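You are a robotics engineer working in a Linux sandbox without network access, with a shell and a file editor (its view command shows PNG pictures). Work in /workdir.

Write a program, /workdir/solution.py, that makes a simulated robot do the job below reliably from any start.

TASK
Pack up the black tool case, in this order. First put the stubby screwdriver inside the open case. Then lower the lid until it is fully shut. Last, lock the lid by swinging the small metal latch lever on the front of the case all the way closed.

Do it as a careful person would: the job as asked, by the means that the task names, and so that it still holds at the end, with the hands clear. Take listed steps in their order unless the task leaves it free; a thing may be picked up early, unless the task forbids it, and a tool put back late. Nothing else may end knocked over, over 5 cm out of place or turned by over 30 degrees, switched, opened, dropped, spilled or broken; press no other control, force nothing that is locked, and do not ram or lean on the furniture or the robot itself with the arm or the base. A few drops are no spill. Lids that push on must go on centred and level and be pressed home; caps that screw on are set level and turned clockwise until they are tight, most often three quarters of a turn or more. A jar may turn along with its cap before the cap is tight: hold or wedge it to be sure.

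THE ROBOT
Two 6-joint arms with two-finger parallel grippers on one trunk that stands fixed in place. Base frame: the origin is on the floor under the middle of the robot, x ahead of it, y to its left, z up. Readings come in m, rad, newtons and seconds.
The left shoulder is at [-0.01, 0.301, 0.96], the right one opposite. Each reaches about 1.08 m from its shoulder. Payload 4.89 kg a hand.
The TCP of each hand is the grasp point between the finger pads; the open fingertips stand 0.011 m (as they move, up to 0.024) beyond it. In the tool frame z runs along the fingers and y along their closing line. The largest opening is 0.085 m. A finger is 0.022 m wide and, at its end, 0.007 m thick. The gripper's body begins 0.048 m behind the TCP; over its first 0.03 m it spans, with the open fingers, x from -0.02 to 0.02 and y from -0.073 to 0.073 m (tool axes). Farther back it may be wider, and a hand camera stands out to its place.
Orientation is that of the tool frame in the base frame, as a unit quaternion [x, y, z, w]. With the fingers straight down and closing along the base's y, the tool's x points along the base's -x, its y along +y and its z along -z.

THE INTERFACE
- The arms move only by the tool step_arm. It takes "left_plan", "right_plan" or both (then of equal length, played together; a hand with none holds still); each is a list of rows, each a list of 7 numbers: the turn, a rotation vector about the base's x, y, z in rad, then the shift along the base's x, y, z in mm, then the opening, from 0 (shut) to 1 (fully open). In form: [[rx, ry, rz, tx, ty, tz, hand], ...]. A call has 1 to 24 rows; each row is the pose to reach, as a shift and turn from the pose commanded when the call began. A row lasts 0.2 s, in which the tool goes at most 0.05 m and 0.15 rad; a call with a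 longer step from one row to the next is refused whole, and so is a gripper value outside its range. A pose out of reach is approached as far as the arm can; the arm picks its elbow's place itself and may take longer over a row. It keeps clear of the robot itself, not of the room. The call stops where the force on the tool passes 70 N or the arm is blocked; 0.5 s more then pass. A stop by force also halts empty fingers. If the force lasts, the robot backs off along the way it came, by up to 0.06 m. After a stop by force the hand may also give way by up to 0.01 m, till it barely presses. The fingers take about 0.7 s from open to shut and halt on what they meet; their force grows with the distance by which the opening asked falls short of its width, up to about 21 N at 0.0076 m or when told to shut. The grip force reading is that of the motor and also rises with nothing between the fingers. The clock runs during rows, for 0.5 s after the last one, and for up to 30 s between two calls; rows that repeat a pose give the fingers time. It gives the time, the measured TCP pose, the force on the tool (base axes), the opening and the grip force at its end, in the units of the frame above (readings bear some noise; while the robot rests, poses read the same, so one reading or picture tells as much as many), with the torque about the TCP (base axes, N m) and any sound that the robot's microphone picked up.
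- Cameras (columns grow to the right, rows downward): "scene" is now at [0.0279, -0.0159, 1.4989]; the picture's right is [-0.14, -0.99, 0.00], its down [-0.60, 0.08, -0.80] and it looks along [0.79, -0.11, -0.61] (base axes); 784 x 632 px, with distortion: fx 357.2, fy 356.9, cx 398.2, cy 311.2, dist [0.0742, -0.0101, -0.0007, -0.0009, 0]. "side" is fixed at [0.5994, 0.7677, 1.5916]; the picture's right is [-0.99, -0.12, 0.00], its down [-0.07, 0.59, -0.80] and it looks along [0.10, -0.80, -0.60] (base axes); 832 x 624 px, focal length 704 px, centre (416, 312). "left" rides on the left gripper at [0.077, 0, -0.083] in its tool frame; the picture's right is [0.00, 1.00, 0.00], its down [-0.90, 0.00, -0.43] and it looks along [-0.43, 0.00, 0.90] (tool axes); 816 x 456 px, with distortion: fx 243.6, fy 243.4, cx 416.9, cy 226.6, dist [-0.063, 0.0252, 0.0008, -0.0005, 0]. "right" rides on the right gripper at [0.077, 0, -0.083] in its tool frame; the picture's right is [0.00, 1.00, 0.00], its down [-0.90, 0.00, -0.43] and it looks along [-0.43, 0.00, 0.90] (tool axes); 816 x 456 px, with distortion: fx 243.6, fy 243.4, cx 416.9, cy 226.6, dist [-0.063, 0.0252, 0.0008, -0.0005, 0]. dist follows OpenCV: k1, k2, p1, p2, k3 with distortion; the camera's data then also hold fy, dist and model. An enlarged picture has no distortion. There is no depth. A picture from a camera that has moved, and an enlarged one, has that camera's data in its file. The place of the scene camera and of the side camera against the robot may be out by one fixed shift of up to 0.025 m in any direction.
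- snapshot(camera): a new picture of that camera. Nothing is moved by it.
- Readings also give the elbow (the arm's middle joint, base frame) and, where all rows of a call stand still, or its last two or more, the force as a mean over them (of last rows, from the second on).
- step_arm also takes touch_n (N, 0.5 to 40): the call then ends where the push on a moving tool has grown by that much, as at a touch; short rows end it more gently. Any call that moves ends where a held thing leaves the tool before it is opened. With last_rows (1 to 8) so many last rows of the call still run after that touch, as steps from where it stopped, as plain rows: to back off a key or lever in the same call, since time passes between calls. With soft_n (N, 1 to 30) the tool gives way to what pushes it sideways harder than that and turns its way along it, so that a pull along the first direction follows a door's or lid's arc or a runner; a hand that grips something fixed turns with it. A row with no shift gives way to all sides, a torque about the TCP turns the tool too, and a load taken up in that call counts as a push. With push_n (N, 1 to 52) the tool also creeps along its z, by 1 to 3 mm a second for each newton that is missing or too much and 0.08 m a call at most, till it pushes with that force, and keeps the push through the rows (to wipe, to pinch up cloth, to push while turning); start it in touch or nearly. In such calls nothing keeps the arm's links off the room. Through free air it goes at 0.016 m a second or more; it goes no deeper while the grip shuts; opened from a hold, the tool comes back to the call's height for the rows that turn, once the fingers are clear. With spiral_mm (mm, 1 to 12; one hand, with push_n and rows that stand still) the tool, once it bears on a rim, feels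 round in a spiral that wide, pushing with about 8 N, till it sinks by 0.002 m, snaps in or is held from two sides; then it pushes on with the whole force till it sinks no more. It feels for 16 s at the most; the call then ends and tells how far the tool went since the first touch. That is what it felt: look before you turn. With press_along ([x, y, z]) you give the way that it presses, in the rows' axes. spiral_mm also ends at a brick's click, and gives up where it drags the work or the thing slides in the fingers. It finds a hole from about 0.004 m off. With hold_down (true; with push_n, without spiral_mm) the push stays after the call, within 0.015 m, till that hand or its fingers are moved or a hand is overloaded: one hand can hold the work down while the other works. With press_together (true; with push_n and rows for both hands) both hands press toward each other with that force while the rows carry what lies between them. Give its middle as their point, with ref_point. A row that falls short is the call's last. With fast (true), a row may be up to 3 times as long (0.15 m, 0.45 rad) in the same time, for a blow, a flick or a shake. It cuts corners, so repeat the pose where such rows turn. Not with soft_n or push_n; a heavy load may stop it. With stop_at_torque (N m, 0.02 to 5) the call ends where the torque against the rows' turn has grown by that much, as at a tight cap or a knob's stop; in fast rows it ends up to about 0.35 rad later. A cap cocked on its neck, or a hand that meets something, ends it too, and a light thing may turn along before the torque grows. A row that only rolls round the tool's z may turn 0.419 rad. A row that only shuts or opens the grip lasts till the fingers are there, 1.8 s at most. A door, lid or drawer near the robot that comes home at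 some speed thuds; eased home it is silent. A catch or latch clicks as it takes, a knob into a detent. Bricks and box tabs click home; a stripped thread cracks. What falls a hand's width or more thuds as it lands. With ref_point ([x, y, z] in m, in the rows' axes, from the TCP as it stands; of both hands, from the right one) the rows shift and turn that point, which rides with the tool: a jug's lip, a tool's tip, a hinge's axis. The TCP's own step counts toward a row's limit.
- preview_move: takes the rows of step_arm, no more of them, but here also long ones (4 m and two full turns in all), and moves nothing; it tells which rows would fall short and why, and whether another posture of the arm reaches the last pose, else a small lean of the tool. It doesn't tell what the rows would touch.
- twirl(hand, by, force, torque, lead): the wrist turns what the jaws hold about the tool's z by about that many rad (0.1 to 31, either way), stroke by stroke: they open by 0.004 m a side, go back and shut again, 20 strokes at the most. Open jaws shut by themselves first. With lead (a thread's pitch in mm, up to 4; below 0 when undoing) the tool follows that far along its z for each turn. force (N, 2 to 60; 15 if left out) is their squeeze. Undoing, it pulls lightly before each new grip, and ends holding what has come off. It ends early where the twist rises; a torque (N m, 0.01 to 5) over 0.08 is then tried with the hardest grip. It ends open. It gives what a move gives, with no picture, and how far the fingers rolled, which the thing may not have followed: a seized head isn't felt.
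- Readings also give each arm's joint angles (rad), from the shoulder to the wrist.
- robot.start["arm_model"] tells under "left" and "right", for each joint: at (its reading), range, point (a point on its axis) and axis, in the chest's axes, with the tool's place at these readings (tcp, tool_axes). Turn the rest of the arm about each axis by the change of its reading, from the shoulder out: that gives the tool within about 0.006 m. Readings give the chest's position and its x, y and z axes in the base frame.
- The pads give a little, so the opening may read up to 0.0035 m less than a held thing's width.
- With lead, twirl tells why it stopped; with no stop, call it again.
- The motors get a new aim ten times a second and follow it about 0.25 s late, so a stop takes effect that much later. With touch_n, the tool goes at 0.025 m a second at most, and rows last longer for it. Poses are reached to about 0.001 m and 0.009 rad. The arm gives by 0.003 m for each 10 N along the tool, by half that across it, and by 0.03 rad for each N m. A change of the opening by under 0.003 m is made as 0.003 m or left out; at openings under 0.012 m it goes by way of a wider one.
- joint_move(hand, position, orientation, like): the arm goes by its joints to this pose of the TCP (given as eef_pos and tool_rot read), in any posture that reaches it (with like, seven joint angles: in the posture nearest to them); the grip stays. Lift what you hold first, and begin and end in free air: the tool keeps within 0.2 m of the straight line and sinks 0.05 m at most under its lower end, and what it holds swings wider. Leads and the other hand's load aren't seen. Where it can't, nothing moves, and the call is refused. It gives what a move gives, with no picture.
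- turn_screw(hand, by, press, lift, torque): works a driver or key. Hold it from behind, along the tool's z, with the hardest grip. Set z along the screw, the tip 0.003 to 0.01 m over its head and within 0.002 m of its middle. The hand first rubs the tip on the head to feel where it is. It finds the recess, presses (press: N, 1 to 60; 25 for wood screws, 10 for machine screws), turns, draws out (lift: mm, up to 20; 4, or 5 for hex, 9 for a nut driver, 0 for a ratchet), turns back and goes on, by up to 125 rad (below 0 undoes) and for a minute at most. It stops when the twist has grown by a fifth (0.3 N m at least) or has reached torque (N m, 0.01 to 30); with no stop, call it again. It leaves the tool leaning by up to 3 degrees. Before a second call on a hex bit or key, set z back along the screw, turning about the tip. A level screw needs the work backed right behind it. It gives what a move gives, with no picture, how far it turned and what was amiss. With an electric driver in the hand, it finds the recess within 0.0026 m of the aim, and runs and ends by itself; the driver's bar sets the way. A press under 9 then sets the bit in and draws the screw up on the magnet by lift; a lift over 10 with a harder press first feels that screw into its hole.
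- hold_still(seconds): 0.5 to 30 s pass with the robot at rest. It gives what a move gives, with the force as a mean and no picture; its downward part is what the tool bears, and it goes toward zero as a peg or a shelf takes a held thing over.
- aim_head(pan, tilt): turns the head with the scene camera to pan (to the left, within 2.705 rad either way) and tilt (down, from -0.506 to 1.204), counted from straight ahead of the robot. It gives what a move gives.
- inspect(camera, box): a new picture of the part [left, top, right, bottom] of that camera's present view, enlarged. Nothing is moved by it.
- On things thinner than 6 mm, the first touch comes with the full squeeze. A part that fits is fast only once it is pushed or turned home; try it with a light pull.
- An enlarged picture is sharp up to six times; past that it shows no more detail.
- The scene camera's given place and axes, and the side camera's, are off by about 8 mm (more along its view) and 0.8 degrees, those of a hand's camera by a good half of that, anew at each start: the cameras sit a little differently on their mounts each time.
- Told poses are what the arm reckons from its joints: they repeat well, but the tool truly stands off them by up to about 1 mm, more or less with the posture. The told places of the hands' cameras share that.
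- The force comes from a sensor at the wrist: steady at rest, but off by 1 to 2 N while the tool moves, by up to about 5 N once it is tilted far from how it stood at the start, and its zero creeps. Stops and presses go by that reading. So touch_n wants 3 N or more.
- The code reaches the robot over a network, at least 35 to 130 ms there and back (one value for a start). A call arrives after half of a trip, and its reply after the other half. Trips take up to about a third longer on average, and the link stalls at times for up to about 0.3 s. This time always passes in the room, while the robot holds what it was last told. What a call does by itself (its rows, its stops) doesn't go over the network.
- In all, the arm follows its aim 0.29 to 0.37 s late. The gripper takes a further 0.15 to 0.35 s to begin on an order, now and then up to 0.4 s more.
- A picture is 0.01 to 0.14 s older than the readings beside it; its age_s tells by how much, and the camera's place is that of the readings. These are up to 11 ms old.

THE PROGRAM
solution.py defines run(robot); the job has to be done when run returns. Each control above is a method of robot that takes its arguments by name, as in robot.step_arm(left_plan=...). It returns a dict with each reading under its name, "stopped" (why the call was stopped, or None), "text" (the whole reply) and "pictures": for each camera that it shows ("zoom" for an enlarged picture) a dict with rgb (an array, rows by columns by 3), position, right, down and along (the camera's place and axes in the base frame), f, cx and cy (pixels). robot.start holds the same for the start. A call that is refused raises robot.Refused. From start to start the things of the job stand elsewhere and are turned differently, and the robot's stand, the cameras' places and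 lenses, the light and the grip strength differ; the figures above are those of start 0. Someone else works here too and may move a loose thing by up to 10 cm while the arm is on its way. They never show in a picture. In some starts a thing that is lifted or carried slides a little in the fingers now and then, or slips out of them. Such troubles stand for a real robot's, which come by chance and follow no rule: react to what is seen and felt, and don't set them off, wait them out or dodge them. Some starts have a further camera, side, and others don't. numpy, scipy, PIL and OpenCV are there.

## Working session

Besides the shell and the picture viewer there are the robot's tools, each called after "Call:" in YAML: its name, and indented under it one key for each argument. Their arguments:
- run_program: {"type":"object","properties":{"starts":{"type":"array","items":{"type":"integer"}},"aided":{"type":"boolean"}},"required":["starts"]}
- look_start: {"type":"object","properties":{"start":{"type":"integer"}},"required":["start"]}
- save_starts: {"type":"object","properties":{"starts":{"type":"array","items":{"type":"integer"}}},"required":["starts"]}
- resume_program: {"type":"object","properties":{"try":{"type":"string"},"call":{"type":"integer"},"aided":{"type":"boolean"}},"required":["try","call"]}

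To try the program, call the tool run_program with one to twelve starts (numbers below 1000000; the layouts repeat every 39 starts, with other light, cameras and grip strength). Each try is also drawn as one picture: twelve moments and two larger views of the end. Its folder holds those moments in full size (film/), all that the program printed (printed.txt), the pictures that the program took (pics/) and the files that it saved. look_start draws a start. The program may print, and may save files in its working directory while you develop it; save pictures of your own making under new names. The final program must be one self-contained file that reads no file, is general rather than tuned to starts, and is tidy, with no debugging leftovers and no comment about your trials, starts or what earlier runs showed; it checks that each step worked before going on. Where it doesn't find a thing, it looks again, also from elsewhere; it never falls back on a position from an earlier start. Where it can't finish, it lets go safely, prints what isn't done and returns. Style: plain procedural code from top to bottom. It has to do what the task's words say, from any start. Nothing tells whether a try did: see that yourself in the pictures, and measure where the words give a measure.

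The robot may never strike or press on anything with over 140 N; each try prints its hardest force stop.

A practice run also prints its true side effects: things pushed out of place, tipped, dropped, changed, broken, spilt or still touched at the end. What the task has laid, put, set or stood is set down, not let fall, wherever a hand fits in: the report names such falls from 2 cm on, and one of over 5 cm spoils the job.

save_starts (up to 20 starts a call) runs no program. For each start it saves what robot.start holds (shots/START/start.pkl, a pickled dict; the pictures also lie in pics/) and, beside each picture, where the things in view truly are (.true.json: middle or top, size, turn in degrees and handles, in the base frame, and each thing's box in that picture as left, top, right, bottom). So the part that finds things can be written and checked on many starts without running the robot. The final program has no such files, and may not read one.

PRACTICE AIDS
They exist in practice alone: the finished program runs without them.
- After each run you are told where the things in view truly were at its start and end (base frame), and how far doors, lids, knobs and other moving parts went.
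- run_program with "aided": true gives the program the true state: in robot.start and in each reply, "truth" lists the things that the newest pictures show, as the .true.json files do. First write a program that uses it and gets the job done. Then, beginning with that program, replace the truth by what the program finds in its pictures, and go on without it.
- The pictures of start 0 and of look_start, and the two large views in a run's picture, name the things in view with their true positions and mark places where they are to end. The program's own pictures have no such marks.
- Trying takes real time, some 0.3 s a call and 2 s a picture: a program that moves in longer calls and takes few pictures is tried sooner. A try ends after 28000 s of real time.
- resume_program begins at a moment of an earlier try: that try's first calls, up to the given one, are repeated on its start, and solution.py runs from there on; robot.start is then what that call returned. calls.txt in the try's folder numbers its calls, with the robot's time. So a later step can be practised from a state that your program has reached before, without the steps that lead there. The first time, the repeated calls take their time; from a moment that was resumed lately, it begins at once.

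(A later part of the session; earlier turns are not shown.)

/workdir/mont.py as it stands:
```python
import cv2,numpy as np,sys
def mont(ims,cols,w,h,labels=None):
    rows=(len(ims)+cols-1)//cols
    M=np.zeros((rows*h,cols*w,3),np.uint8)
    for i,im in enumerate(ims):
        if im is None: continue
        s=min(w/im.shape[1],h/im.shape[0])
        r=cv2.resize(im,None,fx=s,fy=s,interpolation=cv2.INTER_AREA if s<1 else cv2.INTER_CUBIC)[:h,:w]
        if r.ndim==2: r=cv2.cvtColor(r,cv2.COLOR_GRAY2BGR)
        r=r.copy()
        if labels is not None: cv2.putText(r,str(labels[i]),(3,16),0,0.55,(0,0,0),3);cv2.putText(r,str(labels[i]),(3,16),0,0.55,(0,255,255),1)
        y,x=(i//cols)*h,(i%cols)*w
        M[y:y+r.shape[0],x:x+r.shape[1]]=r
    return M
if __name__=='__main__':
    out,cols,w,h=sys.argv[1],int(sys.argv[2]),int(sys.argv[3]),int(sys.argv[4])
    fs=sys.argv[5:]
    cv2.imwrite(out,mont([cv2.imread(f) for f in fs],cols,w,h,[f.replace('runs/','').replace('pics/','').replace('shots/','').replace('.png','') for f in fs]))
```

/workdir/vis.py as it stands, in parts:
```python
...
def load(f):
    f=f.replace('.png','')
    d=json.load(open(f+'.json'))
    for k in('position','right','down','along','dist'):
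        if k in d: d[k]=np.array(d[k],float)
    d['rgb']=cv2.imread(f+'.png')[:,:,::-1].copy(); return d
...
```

Call:
run_program:
  starts: [39,41,48,52,53,59,68,71,72,74]
  aided: true

```text
start 39: the program ran to its end; ended at 53 s after 38 calls; force stops 0; side effects: none; picture: runs/007_start39/film.png
truly, at the start (base frame, m): stubby screwdriver middle [0.99, 0.236, 0.776], turned 59.0 degrees; tool case top [0.97, -0.15, 0.768], turned -90.0 degrees; tool case lid middle [1.093, -0.15, 1.001], turned to 80.0 degrees (shut 0.0, open 105.0); tool case latch middle [0.843, -0.319, 0.858], turned to 80.0 degrees (shut 0.0, open 80.0)
truly, at the end (base frame, m): stubby screwdriver middle [0.99, 0.236, 0.776], turned 59.0 degrees; tool case top [0.97, -0.15, 0.768], turned -90.0 degrees; tool case lid middle [1.093, -0.15, 1.001], turned to 80.0 degrees (shut 0.0, open 105.0); tool case latch middle [0.843, -0.319, 0.858], turned to 80.0 degrees (shut 0.0, open 80.0); spare awl middle [1.04, -0.049, 0.774], turned -90.0 degrees; spare string hook middle [0.991, -0.039, 0.773], turned -85.0 degrees; black tool case middle [0.948, -0.15, 0.82], turned -90.0 degrees; purple overgrip roll middle [0.93, -0.19, 0.781], turned -90.0 degrees
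truly, parts that move: tool case lid turns from 0 (shut) to 105 (open) degrees: 80 at the start, 80 to 80 on the way, 80 at the end; tool case latch turns from 0 (shut) to 80 (open) degrees: 80 at the start, 80 to 80 on the way, 80 at the end
time_s: 8.2
left_eef_pos: [0.4499, 0.62, 1.2504]
left_tool_rot: [0.0, 1.0, -0.002, 0.0]
left_contact_force: [0.3, -0.5, 0.1]
left_moment: [0.06, 0.02, 0.02]
left_gripper_width: 0.0853
left_finger_force: 0.1
left_joint angles: [-0.787, -0.138, 0.0, 1.419, 1.279, 1.567, -0.785]
left_elbow: [0.024, 0.374, 1.3809]
right_eef_pos: [0.4494, -0.62, 1.2499]
right_tool_rot: [0.0, 1.0, 0.001, 0.002]
right_contact_force: [0.3, 0.5, 0.1]
right_moment: [-0.08, 0.06, -0.01]
right_gripper_width: 0.0853
right_finger_force: 0.0
right_joint angles: [-0.787, -0.141, 0.0, 1.424, 1.285, 1.567, -0.787]
right_elbow: [0.0231, -0.373, 1.3809]
chest position: [0.0001, -0.0001, 0.9599]
chest axes: [[1.0, 0.0, 0.0], [0.0, 1.0, 0.0], [0.0, 0.0, 1.0]]
head pan, tilt: [0.049, 0.679] []
None [-0.0001  0.0011  0.0002]
None [ 0.0002 -0.     -0.0001]
None [ 0.0005  0.0004 -0.0002]
None [0.0002 0.0011 0.0001]
None [ 0.0003 -0.0001 -0.0008]
None [ 0.0006  0.0003 -0.0006]
None [-0.0001 -0.0003  0.0008]
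None [0.0003 0.0003 0.0003]

start 41: the program ran to its end; ended at 54 s after 38 calls; force stops 0; side effects: none; picture: runs/007_start41/film.png
truly, at the start (base frame, m): stubby screwdriver middle [0.953, 0.16, 0.776], turned 17.0 degrees; tool case top [0.77, -0.15, 0.768], turned -90.0 degrees; tool case lid middle [0.893, -0.15, 1.001], turned to 80.0 degrees (shut 0.0, open 105.0); tool case latch middle [0.643, -0.319, 0.858], turned to 80.0 degrees (shut 0.0, open 80.0)
truly, at the end (base frame, m): stubby screwdriver middle [0.953, 0.16, 0.776], turned 17.0 degrees; tool case top [0.77, -0.15, 0.768], turned -90.0 degrees; tool case lid middle [0.893, -0.15, 1.001], turned to 80.0 degrees (shut 0.0, open 105.0); tool case latch middle [0.643, -0.319, 0.858], turned to 80.0 degrees (shut 0.0, open 80.0); spare awl middle [0.84, -0.049, 0.774], turned -90.0 degrees; spare string hook middle [0.791, -0.039, 0.773], turned -85.0 degrees; black tool case middle [0.748, -0.15, 0.82], turned -90.0 degrees; purple overgrip roll middle [0.73, -0.19, 0.781], turned -90.0 degrees; insulating tape middle [0.81, -0.28, 0.777], turned -129.0 degrees
truly, parts that move: tool case lid turns from 0 (shut) to 105 (open) degrees: 80 at the start, 80 to 80 on the way, 80 at the end; tool case latch turns from 0 (shut) to 80 (open) degrees: 80 at the start, 80 to 80 on the way, 80 at the end
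time_s: 6.9
left_eef_pos: [0.4497, 0.62, 1.2499]
left_tool_rot: [0.0, 1.0, 0.002, 0.002]
left_contact_force: [0.3, 0.9, -0.7]
left_moment: [-0.13, 0.05, -0.02]
left_gripper_width: 0.0852
left_finger_force: 0.0
left_joint angles: [-0.785, -0.143, 0.0, 1.428, 1.29, 1.571, -0.785]
left_elbow: [0.0221, 0.3719, 1.3811]
right_eef_pos: [0.4499, -0.6198, 1.2499]
right_tool_rot: [0.0, 1.0, -0.002, 0.002]
right_contact_force: [-0.5, 0.5, -0.4]
right_moment: [-0.07, -0.07, -0.01]
right_gripper_width: 0.0852
right_finger_force: 0.0
right_joint angles: [-0.784, -0.141, 0.0, 1.426, 1.288, 1.571, -0.784]
right_elbow: [0.0231, -0.3731, 1.381]
chest position: [-0.0001, -0.0, 0.9598]
chest axes: [[1.0, 0.0, 0.0], [0.0, 1.0, 0.0], [0.0, 0.0, 1.0]]
head pan, tilt: [0.051, 0.682] []
None [-0.0003  0.0005  0.0001]
None [-0.0004 -0.0003  0.0004]
None [ 0.0008 -0.0003 -0.0006]
None [ 0.0012  0.0004 -0.    ]
None [-0.0011  0.0001  0.0007]
None [-0.0001 -0.0001  0.0002]
None [-0.0003  0.     -0.0002]
None [0.001  0.0002 0.0002]

start 48: the program ran to its end; ended at 52 s after 38 calls; force stops 0; side effects: none; picture: runs/007_start48/film.png
truly, at the start (base frame, m): stubby screwdriver middle [0.994, 0.131, 0.776], turned 45.0 degrees; tool case top [0.92, -0.15, 0.768], turned -90.0 degrees; tool case lid middle [1.043, -0.15, 1.001], turned to 80.0 degrees (shut 0.0, open 105.0); tool case latch middle [0.793, -0.319, 0.858], turned to 80.0 degrees (shut 0.0, open 80.0)
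truly, at the end (base frame, m): stubby screwdriver middle [0.994, 0.131, 0.776], turned 45.0 degrees; tool case top [0.92, -0.15, 0.768], turned -90.0 degrees; tool case lid middle [1.043, -0.15, 1.001], turned to 80.0 degrees (shut 0.0, open 105.0); tool case latch middle [0.793, -0.319, 0.858], turned to 80.0 degrees (shut 0.0, open 80.0); spare awl middle [0.99, -0.049, 0.774], turned -90.0 degrees; spare string hook middle [0.941, -0.039, 0.773], turned -85.0 degrees; black tool case middle [0.898, -0.15, 0.82], turned -90.0 degrees; purple overgrip roll middle [0.88, -0.19, 0.781], turned -90.0 degrees; insulating tape middle [0.96, -0.28, 0.777], turned -129.0 degrees
truly, parts that move: tool case lid turns from 0 (shut) to 105 (open) degrees: 80 at the start, 80 to 80 on the way, 80 at the end; tool case latch turns from 0 (shut) to 80 (open) degrees: 80 at the start, 80 to 80 on the way, 80 at the end
time_s: 7.7
left_eef_pos: [0.45, 0.62, 1.2498]
left_tool_rot: [0.0, 1.0, -0.002, 0.0]
left_contact_force: [-0.6, 0.1, 0.0]
left_moment: [-0.01, -0.09, 0.0]
left_gripper_width: 0.0853
left_finger_force: 0.1
left_joint angles: [-0.785, -0.138, 0.0, 1.421, 1.281, 1.569, -0.785]
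left_elbow: [0.024, 0.3741, 1.381]
right_eef_pos: [0.4497, -0.6204, 1.2498]
right_tool_rot: [0.003, 1.0, -0.001, -0.002]
right_contact_force: [-0.6, 0.1, 0.2]
right_moment: [-0.01, -0.06, -0.02]
right_gripper_width: 0.0853
right_finger_force: 0.1
right_joint angles: [-0.784, -0.138, 0.0, 1.421, 1.283, 1.574, -0.778]
right_elbow: [0.0241, -0.374, 1.3809]
chest position: [0.0001, -0.0, 0.9598]
chest axes: [[1.0, 0.0, 0.0], [0.0, 1.0, 0.0], [0.0, 0.0, 1.0]]
head pan, tilt: [0.047, 0.681] []
None [-0.0005  0.0007  0.0001]
None [ 0.0005 -0.0008 -0.0004]
None [0.0001 0.     0.    ]
None [-0.      0.0002  0.0003]
None [ 0.0006  0.     -0.0001]
None [-0.0005 -0.0004  0.0002]
None [-0.0002 -0.0004 -0.    ]
None [0.0005 0.0004 0.0002]

start 52: the program ran to its end; ended at 51 s after 38 calls; force stops 0; side effects: none; picture: runs/007_start52/film.png
truly, at the start (base frame, m): stubby screwdriver middle [0.866, 0.418, 0.776], turned 169.0 degrees; tool case top [0.82, -0.15, 0.768], turned -90.0 degrees; tool case lid middle [0.943, -0.15, 1.001], turned to 80.0 degrees (shut 0.0, open 105.0); tool case latch middle [0.693, -0.319, 0.858], turned to 80.0 degrees (shut 0.0, open 80.0)
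truly, at the end (base frame, m): stubby screwdriver middle [0.866, 0.418, 0.776], turned 169.0 degrees; tool case top [0.82, -0.15, 0.768], turned -90.0 degrees; tool case lid middle [0.943, -0.15, 1.001], turned to 80.0 degrees (shut 0.0, open 105.0); tool case latch middle [0.693, -0.319, 0.858], turned to 80.0 degrees (shut 0.0, open 80.0); spare awl middle [0.89, -0.049, 0.774], turned -90.0 degrees; spare string hook middle [0.841, -0.039, 0.773], turned -85.0 degrees
truly, parts that move: tool case lid turns from 0 (shut) to 105 (open) degrees: 80 at the start, 80 to 80 on the way, 80 at the end; tool case latch turns from 0 (shut) to 80 (open) degrees: 80 at the start, 80 to 80 on the way, 80 at the end
time_s: 7.3
left_eef_pos: [0.4501, 0.6204, 1.2501]
left_tool_rot: [0.0, 1.0, 0.0, -0.001]
left_contact_force: [0.8, 0.5, -0.2]
left_moment: [-0.06, 0.12, 0.01]
left_gripper_width: 0.0853
left_finger_force: 0.1
left_joint angles: [-0.784, -0.136, 0.0, 1.421, 1.283, 1.573, -0.784]
left_elbow: [0.024, 0.3741, 1.3809]
right_eef_pos: [0.4496, -0.6197, 1.25]
right_tool_rot: [0.0, 1.0, 0.002, 0.002]
right_contact_force: [-0.2, 0.1, 0.1]
right_moment: [-0.03, 0.01, 0.01]
right_gripper_width: 0.0853
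right_finger_force: 0.2
right_joint angles: [-0.787, -0.141, 0.0, 1.424, 1.283, 1.566, -0.787]
right_elbow: [0.023, -0.3729, 1.3811]
chest position: [-0.0001, 0.0001, 0.96]
chest axes: [[1.0, 0.0, 0.0], [0.0, 1.0, 0.0], [0.0, 0.0, 1.0]]
head pan, tilt: [0.051, 0.679] []
None [ 0.0007  0.0004 -0.0001]
None [-0.0003 -0.0003 -0.0003]
None [-0.0006  0.0006  0.    ]
None [-0.     -0.0006 -0.0005]
None [-0.0003 -0.0003  0.0004]
None [ 0.0001  0.0004 -0.0003]
None [ 0.0007 -0.0003 -0.0007]
None [ 0.0004  0.0002 -0.0002]

start 53: the program ran to its end; ended at 50 s after 38 calls; force stops 0; side effects: none; picture: runs/007_start53/film.png
truly, at the start (base frame, m): stubby screwdriver middle [0.728, 0.491, 0.776], turned 131.0 degrees; tool case top [0.87, -0.05, 0.768], turned -90.0 degrees; tool case lid middle [0.993, -0.05, 1.001], turned to 80.0 degrees (shut 0.0, open 105.0); tool case latch middle [0.743, -0.219, 0.858], turned to 80.0 degrees (shut 0.0, open 80.0)
truly, at the end (base frame, m): stubby screwdriver middle [0.728, 0.491, 0.776], turned 131.0 degrees; tool case top [0.87, -0.05, 0.768], turned -90.0 degrees; tool case lid middle [0.993, -0.05, 1.001], turned to 80.0 degrees (shut 0.0, open 105.0); tool case latch middle [0.743, -0.219, 0.858], turned to 80.0 degrees (shut 0.0, open 80.0); spare awl middle [0.94, 0.051, 0.774], turned -90.0 degrees; spare string hook middle [0.891, 0.06, 0.773], turned -85.0 degrees
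truly, parts that move: tool case lid turns from 0 (shut) to 105 (open) degrees: 80 at the start, 80 to 80 on the way, 80 at the end; tool case latch turns from 0 (shut) to 80 (open) degrees: 80 at the start, 80 to 80 on the way, 80 at the end
time_s: 7.6
left_eef_pos: [0.4503, 0.6202, 1.25]
left_tool_rot: [0.0, 1.0, 0.0, -0.002]
left_contact_force: [0.4, -0.1, -0.8]
left_moment: [-0.01, 0.06, 0.01]
left_gripper_width: 0.0852
left_finger_force: 0.0
left_joint angles: [-0.782, -0.136, 0.0, 1.419, 1.281, 1.574, -0.782]
left_elbow: [0.0238, 0.3739, 1.381]
right_eef_pos: [0.4494, -0.6198, 1.2502]
right_tool_rot: [0.002, 1.0, 0.002, 0.0]
right_contact_force: [0.1, 0.5, -0.3]
right_moment: [-0.06, 0.02, -0.01]
right_gripper_width: 0.0852
right_finger_force: 0.1
right_joint angles: [-0.787, -0.14, 0.0, 1.421, 1.281, 1.567, -0.784]
right_elbow: [0.0229, -0.373, 1.3811]
chest position: [0.0001, -0.0, 0.9601]
chest axes: [[1.0, 0.0, 0.0], [0.0, 1.0, 0.0], [0.0, 0.0, 1.0]]
head pan, tilt: [0.051, 0.679] []
None [ 0.0002  0.0004 -0.0001]
None [-0.0001 -0.0002 -0.    ]
None [ 0.     -0.0003 -0.0006]
None [-0.0009 -0.0001 -0.0002]
None [ 0.0004 -0.0002 -0.0004]
None [ 0.0001 -0.0007 -0.0006]
None [0.0005 0.0008 0.0002]
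None [-0.0001 -0.0006  0.0001]

start 59: the program ran to its end; ended at 49 s after 38 calls; force stops 0; side effects: none; picture: runs/007_start59/film.png
truly, at the start (base frame, m): stubby screwdriver middle [0.957, 0.221, 0.776], turned -174.0 degrees; tool case top [0.87, -0.05, 0.768], turned -90.0 degrees; tool case lid middle [0.993, -0.05, 1.001], turned to 80.0 degrees (shut 0.0, open 105.0); tool case latch middle [0.743, -0.219, 0.858], turned to 80.0 degrees (shut 0.0, open 80.0)
truly, at the end (base frame, m): stubby screwdriver middle [0.957, 0.221, 0.776], turned -174.0 degrees; tool case top [0.87, -0.05, 0.768], turned -90.0 degrees; tool case lid middle [0.993, -0.05, 1.001], turned to 80.0 degrees (shut 0.0, open 105.0); tool case latch middle [0.743, -0.219, 0.858], turned to 80.0 degrees (shut 0.0, open 80.0); spare awl middle [0.94, 0.051, 0.774], turned -90.0 degrees; spare string hook middle [0.891, 0.06, 0.773], turned -85.0 degrees; black tool case middle [0.848, -0.05, 0.82], turned -90.0 degrees; purple overgrip roll middle [0.83, -0.09, 0.781], turned -90.0 degrees; insulating tape middle [0.91, -0.18, 0.777], turned -129.0 degrees
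truly, parts that move: tool case lid turns from 0 (shut) to 105 (open) degrees: 80 at the start, 80 to 80 on the way, 80 at the end; tool case latch turns from 0 (shut) to 80 (open) degrees: 80 at the start, 80 to 80 on the way, 80 at the end
time_s: 7.6
left_eef_pos: [0.4499, 0.6198, 1.2501]
left_tool_rot: [-0.001, 1.0, 0.001, -0.003]
left_contact_force: [0.1, 0.0, 0.1]
left_moment: [-0.02, 0.02, 0.0]
left_gripper_width: 0.0853
left_finger_force: 0.0
left_joint angles: [-0.782, -0.136, 0.0, 1.419, 1.279, 1.576, -0.78]
left_elbow: [0.0238, 0.3739, 1.3809]
right_eef_pos: [0.4498, -0.6199, 1.2501]
right_tool_rot: [0.0, 1.0, -0.002, 0.001]
right_contact_force: [-0.3, -0.4, 0.1]
right_moment: [0.05, -0.04, 0.01]
right_gripper_width: 0.0853
right_finger_force: 0.1
right_joint angles: [-0.784, -0.141, 0.0, 1.424, 1.288, 1.573, -0.784]
right_elbow: [0.0231, -0.3729, 1.3809]
chest position: [0.0, -0.0002, 0.9599]
chest axes: [[1.0, 0.0, 0.0], [0.0, 1.0, 0.0], [0.0, 0.0, 1.0]]
head pan, tilt: [0.051, 0.681] []
None [ 0.0004  0.0005 -0.0003]
None [ 0.0001 -0.0002 -0.0002]
None [ 0.0003 -0.0005  0.0004]
None [-0.0002 -0.0004 -0.    ]
None [ 0.0002  0.0004 -0.0003]
None [-0.0003 -0.0006  0.0002]
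None [-0.0008 -0.0002 -0.0008]
None [ 0.0002 -0.0001  0.0007]

start 68: the program ran to its end; ended at 52 s after 38 calls; force stops 0; side effects: none; picture: runs/007_start68/film.png
truly, at the start (base frame, m): stubby screwdriver middle [0.9, 0.35, 0.776], turned -90.0 degrees; tool case top [0.92, 0.0, 0.768], turned -90.0 degrees; tool case lid middle [1.043, 0.0, 1.001], turned to 80.0 degrees (shut 0.0, open 105.0); tool case latch middle [0.793, -0.169, 0.858], turned to 80.0 degrees (shut 0.0, open 80.0)
truly, at the end (base frame, m): stubby screwdriver middle [0.9, 0.35, 0.776], turned -90.0 degrees; tool case top [0.92, 0.0, 0.768], turned -90.0 degrees; tool case lid middle [1.043, 0.0, 1.001], turned to 80.0 degrees (shut 0.0, open 105.0); tool case latch middle [0.793, -0.169, 0.858], turned to 80.0 degrees (shut 0.0, open 80.0); spare awl middle [0.99, 0.101, 0.774], turned -90.0 degrees; spare string hook middle [0.941, 0.111, 0.773], turned -85.0 degrees; black tool case middle [0.898, 0.0, 0.82], turned -90.0 degrees; purple overgrip roll middle [0.88, -0.04, 0.781], turned -90.0 degrees
truly, parts that move: tool case lid turns from 0 (shut) to 105 (open) degrees: 80 at the start, 80 to 80 on the way, 80 at the end; tool case latch turns from 0 (shut) to 80 (open) degrees: 80 at the start, 80 to 80 on the way, 80 at the end
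time_s: 7.6
left_eef_pos: [0.4498, 0.6201, 1.2503]
left_tool_rot: [-0.001, 1.0, 0.001, -0.002]
left_contact_force: [-0.7, -0.1, -0.6]
left_moment: [0.03, -0.11, -0.02]
left_gripper_width: 0.0853
left_finger_force: 0.1
left_joint angles: [-0.784, -0.138, 0.0, 1.421, 1.283, 1.574, -0.78]
left_elbow: [0.024, 0.3741, 1.3809]
right_eef_pos: [0.45, -0.6199, 1.25]
right_tool_rot: [-0.002, 1.0, 0.0, 0.0]
right_contact_force: [0.0, 0.5, -0.7]
right_moment: [-0.06, 0.02, -0.01]
right_gripper_width: 0.0853
right_finger_force: 0.1
right_joint angles: [-0.784, -0.138, 0.0, 1.421, 1.283, 1.571, -0.787]
right_elbow: [0.024, -0.3742, 1.3812]
chest position: [-0.0001, 0.0001, 0.9599]
chest axes: [[1.0, 0.0, 0.0], [0.0, 1.0, 0.0], [0.0, 0.0, 1.0]]
head pan, tilt: [0.052, 0.679] []
None [-0.      0.0004 -0.0001]
None [-0.0004 -0.0001  0.0003]
None [-0.0003  0.0003 -0.0003]
None [ 0.0008  0.0009 -0.0002]
None [-0.0001 -0.0007  0.0004]
None [-0.0005 -0.0008 -0.0007]
None [ 0.0005  0.0003 -0.0004]
None [-0.0002 -0.0002  0.0006]

start 71: the program ran to its end; ended at 52 s after 38 calls; force stops 0; side effects: none; picture: runs/007_start71/film.png
truly, at the start (base frame, m): stubby screwdriver middle [1.021, 0.177, 0.776], turned -104.0 degrees; tool case top [0.92, -0.15, 0.768], turned -90.0 degrees; tool case lid middle [1.043, -0.15, 1.001], turned to 80.0 degrees (shut 0.0, open 105.0); tool case latch middle [0.793, -0.319, 0.858], turned to 80.0 degrees (shut 0.0, open 80.0)
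truly, at the end (base frame, m): stubby screwdriver middle [1.021, 0.177, 0.776], turned -104.0 degrees; tool case top [0.92, -0.15, 0.768], turned -90.0 degrees; tool case lid middle [1.043, -0.15, 1.001], turned to 80.0 degrees (shut 0.0, open 105.0); tool case latch middle [0.793, -0.319, 0.858], turned to 80.0 degrees (shut 0.0, open 80.0); spare awl middle [0.99, -0.049, 0.774], turned -90.0 degrees; spare string hook middle [0.941, -0.04, 0.773], turned -85.0 degrees; black tool case middle [0.898, -0.15, 0.82], turned -90.0 degrees; purple overgrip roll middle [0.88, -0.19, 0.781], turned -90.0 degrees
truly, parts that move: tool case lid turns from 0 (shut) to 105 (open) degrees: 80 at the start, 80 to 80 on the way, 80 at the end; tool case latch turns from 0 (shut) to 80 (open) degrees: 80 at the start, 80 to 80 on the way, 80 at the end
time_s: 7.4
left_eef_pos: [0.4496, 0.62, 1.2499]
left_tool_rot: [-0.002, 1.0, 0.002, -0.002]
left_contact_force: [0.2, -0.3, 0.3]
left_moment: [0.06, 0.05, 0.01]
left_gripper_width: 0.0851
left_finger_force: 0.1
left_joint angles: [-0.782, -0.138, 0.0, 1.421, 1.283, 1.576, -0.778]
left_elbow: [0.0231, 0.374, 1.381]
right_eef_pos: [0.4497, -0.6204, 1.2501]
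right_tool_rot: [-0.001, 1.0, -0.002, -0.001]
right_contact_force: [0.0, -0.2, -0.4]
right_moment: [0.02, 0.0, 0.01]
right_gripper_width: 0.0851
right_finger_force: 0.1
right_joint angles: [-0.784, -0.14, 0.0, 1.422, 1.285, 1.574, -0.785]
right_elbow: [0.023, -0.3738, 1.3808]
chest position: [0.0002, -0.0, 0.96]
chest axes: [[1.0, 0.0, 0.0], [0.0, 1.0, 0.0], [0.0, 0.0, 1.0]]
head pan, tilt: [0.051, 0.681] []
None [-0.0003  0.0008  0.0008]
None [-0.0004 -0.0006 -0.0008]
None [-0.0005 -0.0005 -0.0001]
None [0.0003 0.0014 0.0002]
None [-0.0002 -0.0001 -0.0006]
None [-0.0002 -0.0007 -0.0006]
None [-0.0005 -0.0002  0.0013]
None [ 0.0005  0.0003 -0.0006]

start 72: the program ran to its end; ended at 55 s after 38 calls; force stops 0; side effects: none; picture: runs/007_start72/film.png
truly, at the start (base frame, m): stubby screwdriver middle [0.721, 0.127, 0.776], turned 161.0 degrees; tool case top [0.82, -0.15, 0.768], turned -90.0 degrees; tool case lid middle [0.943, -0.15, 1.001], turned to 80.0 degrees (shut 0.0, open 105.0); tool case latch middle [0.693, -0.319, 0.858], turned to 80.0 degrees (shut 0.0, open 80.0)
truly, at the end (base frame, m): stubby screwdriver middle [0.721, 0.127, 0.776], turned 161.0 degrees; tool case top [0.82, -0.15, 0.768], turned -90.0 degrees; tool case lid middle [0.943, -0.15, 1.001], turned to 80.0 degrees (shut 0.0, open 105.0); tool case latch middle [0.693, -0.319, 0.858], turned to 80.0 degrees (shut 0.0, open 80.0); spare string hook middle [0.841, -0.04, 0.773], turned -85.0 degrees; spare awl middle [0.89, -0.049, 0.774], turned -90.0 degrees; black tool case middle [0.798, -0.15, 0.82], turned -90.0 degrees; purple overgrip roll middle [0.78, -0.19, 0.781], turned -90.0 degrees; insulating tape middle [0.86, -0.28,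 0.777], turned -129.0 degrees
truly, parts that move: tool case lid turns from 0 (shut) to 105 (open) degrees: 80 at the start, 80 to 80 on the way, 80 at the end; tool case latch turns from 0 (shut) to 80 (open) degrees: 80 at the start, 80 to 80 on the way, 80 at the end
time_s: 7.8
left_eef_pos: [0.4501, 0.6201, 1.2498]
left_tool_rot: [0.0, 1.0, 0.0, -0.001]
left_contact_force: [0.0, -0.1, 0.0]
left_moment: [0.03, -0.02, 0.0]
left_gripper_width: 0.0852
left_finger_force: 0.1
left_joint angles: [-0.784, -0.138, 0.0, 1.421, 1.283, 1.573, -0.784]
left_elbow: [0.024, 0.374, 1.3809]
right_eef_pos: [0.4501, -0.6197, 1.2499]
right_tool_rot: [0.002, 1.0, -0.002, 0.0]
right_contact_force: [0.4, -0.1, 0.0]
right_moment: [0.01, 0.07, -0.01]
right_gripper_width: 0.0852
right_finger_force: 0.1
right_joint angles: [-0.782, -0.14, 0.0, 1.424, 1.286, 1.573, -0.778]
right_elbow: [0.0229, -0.373, 1.3811]
chest position: [-0.0001, 0.0001, 0.9601]
chest axes: [[1.0, 0.0, 0.0], [0.0, 1.0, 0.0], [0.0, 0.0, 1.0]]
head pan, tilt: [0.051, 0.681] []
None [-0.      0.0003  0.0002]
None [-0.0007 -0.     -0.0004]
None [-0.0002  0.0004  0.    ]
None [-0.0004 -0.0002 -0.0005]
None [ 0.0003 -0.0001  0.0014]
None [-0.0004 -0.0005  0.0001]
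None [ 0.0004  0.0009 -0.0007]
None [ 0.0003 -0.0003  0.0007]

start 74: the program ran to its end; ended at 47 s after 38 calls; force stops 0; side effects: none; picture: runs/007_start74/film.png
truly, at the start (base frame, m): stubby screwdriver middle [0.991, 0.386, 0.776], turned 169.0 degrees; tool case top [0.82, -0.1, 0.768], turned -90.0 degrees; tool case lid middle [0.943, -0.1, 1.001], turned to 80.0 degrees (shut 0.0, open 105.0); tool case latch middle [0.693, -0.269, 0.858], turned to 80.0 degrees (shut 0.0, open 80.0)
truly, at the end (base frame, m): stubby screwdriver middle [0.991, 0.386, 0.776], turned 169.0 degrees; tool case top [0.82, -0.1, 0.768], turned -90.0 degrees; tool case lid middle [0.943, -0.1, 1.001], turned to 80.0 degrees (shut 0.0, open 105.0); tool case latch middle [0.693, -0.269, 0.858], turned to 80.0 degrees (shut 0.0, open 80.0); spare awl middle [0.89, 0.001, 0.774], turned -90.0 degrees; spare string hook middle [0.841, 0.01, 0.773], turned -85.0 degrees; green-grip racket middle [1.401, 0.405, 0.771], turned -94.0 degrees
truly, parts that move: tool case lid turns from 0 (shut) to 105 (open) degrees: 80 at the start, 80 to 80 on the way, 80 at the end; tool case latch turns from 0 (shut) to 80 (open) degrees: 80 at the start, 80 to 80 on the way, 80 at the end
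time_s: 5.1
left_eef_pos: [0.4499, 0.6201, 1.25]
left_tool_rot: [-0.001, 1.0, 0.001, 0.0]
left_contact_force: [-0.2, -0.5, -0.3]
left_moment: [0.07, -0.03, 0.02]
left_gripper_width: 0.085
left_finger_force: 0.1
left_joint angles: [-0.784, -0.14, 0.0, 1.422, 1.286, 1.573, -0.782]
left_elbow: [0.0231, 0.373, 1.3808]
right_eef_pos: [0.4503, -0.6197, 1.2498]
right_tool_rot: [0.0, 1.0, 0.0, -0.001]
right_contact_force: [-0.5, 0.3, -0.3]
right_moment: [-0.04, -0.06, -0.01]
right_gripper_width: 0.085
right_finger_force: 0.0
right_joint angles: [-0.784, -0.138, 0.0, 1.422, 1.283, 1.573, -0.784]
right_elbow: [0.024, -0.3742, 1.3811]
chest position: [-0.0001, -0.0001, 0.9602]
chest axes: [[1.0, 0.0, 0.0], [0.0, 1.0, 0.0], [0.0, 0.0, 1.0]]
head pan, tilt: [0.051, 0.682] []
None [-0.0004 -0.     -0.0004]
None [-0.0001 -0.0007 -0.0001]
None [-0.0001  0.0002 -0.0003]
None [-0.0008 -0.0001  0.0002]
None [ 0.0003 -0.0001 -0.0003]
None [ 0.     -0.0001  0.0001]
None [ 0.0001 -0.0005  0.0005]
None [ 0.0002  0.0002 -0.0004]
```

```bash
cd /workdir; find runs/007_start39 -name '*.pkl'; cat > data.py <<'E'
import pickle,glob,numpy as np,cv2
from mont import mont
STARTS=[39,41,48,52,53,59,68,71,72,74]
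def get(s): return pickle.load(open(glob.glob(f'runs/007_start{s}/**/data.pkl',recursive=True)[0],'rb'))
def bgr(p): return np.ascontiguousarray(p['rgb'][:,:,::-1])
def true_case(d): return np.array([*d['truth']['tool case']['top'][:2],.76,0,np.radians(80)])
def true_driver(d):
    t=d['truth']['stubby screwdriver']; return np.array([*t['handles'][0][:2],.7765,np.radians(t['yaw'])])
E
python3 - <<'E'
from data import *
d=get(48)
ks=[k for k in d if k!='truth']
cv2.imwrite('v/a.png',mont([bgr(d['scene_case'][0])]+[bgr(d[k][1]) for k in ks],4,490,360,['scene']+ks))
cv2.imwrite('v/b.png',mont([bgr(get(s)['scene_table'][1]) for s in STARTS[:9]],3,650,480,STARTS))
E
```

```text
runs/007_start39/data.pkl
```

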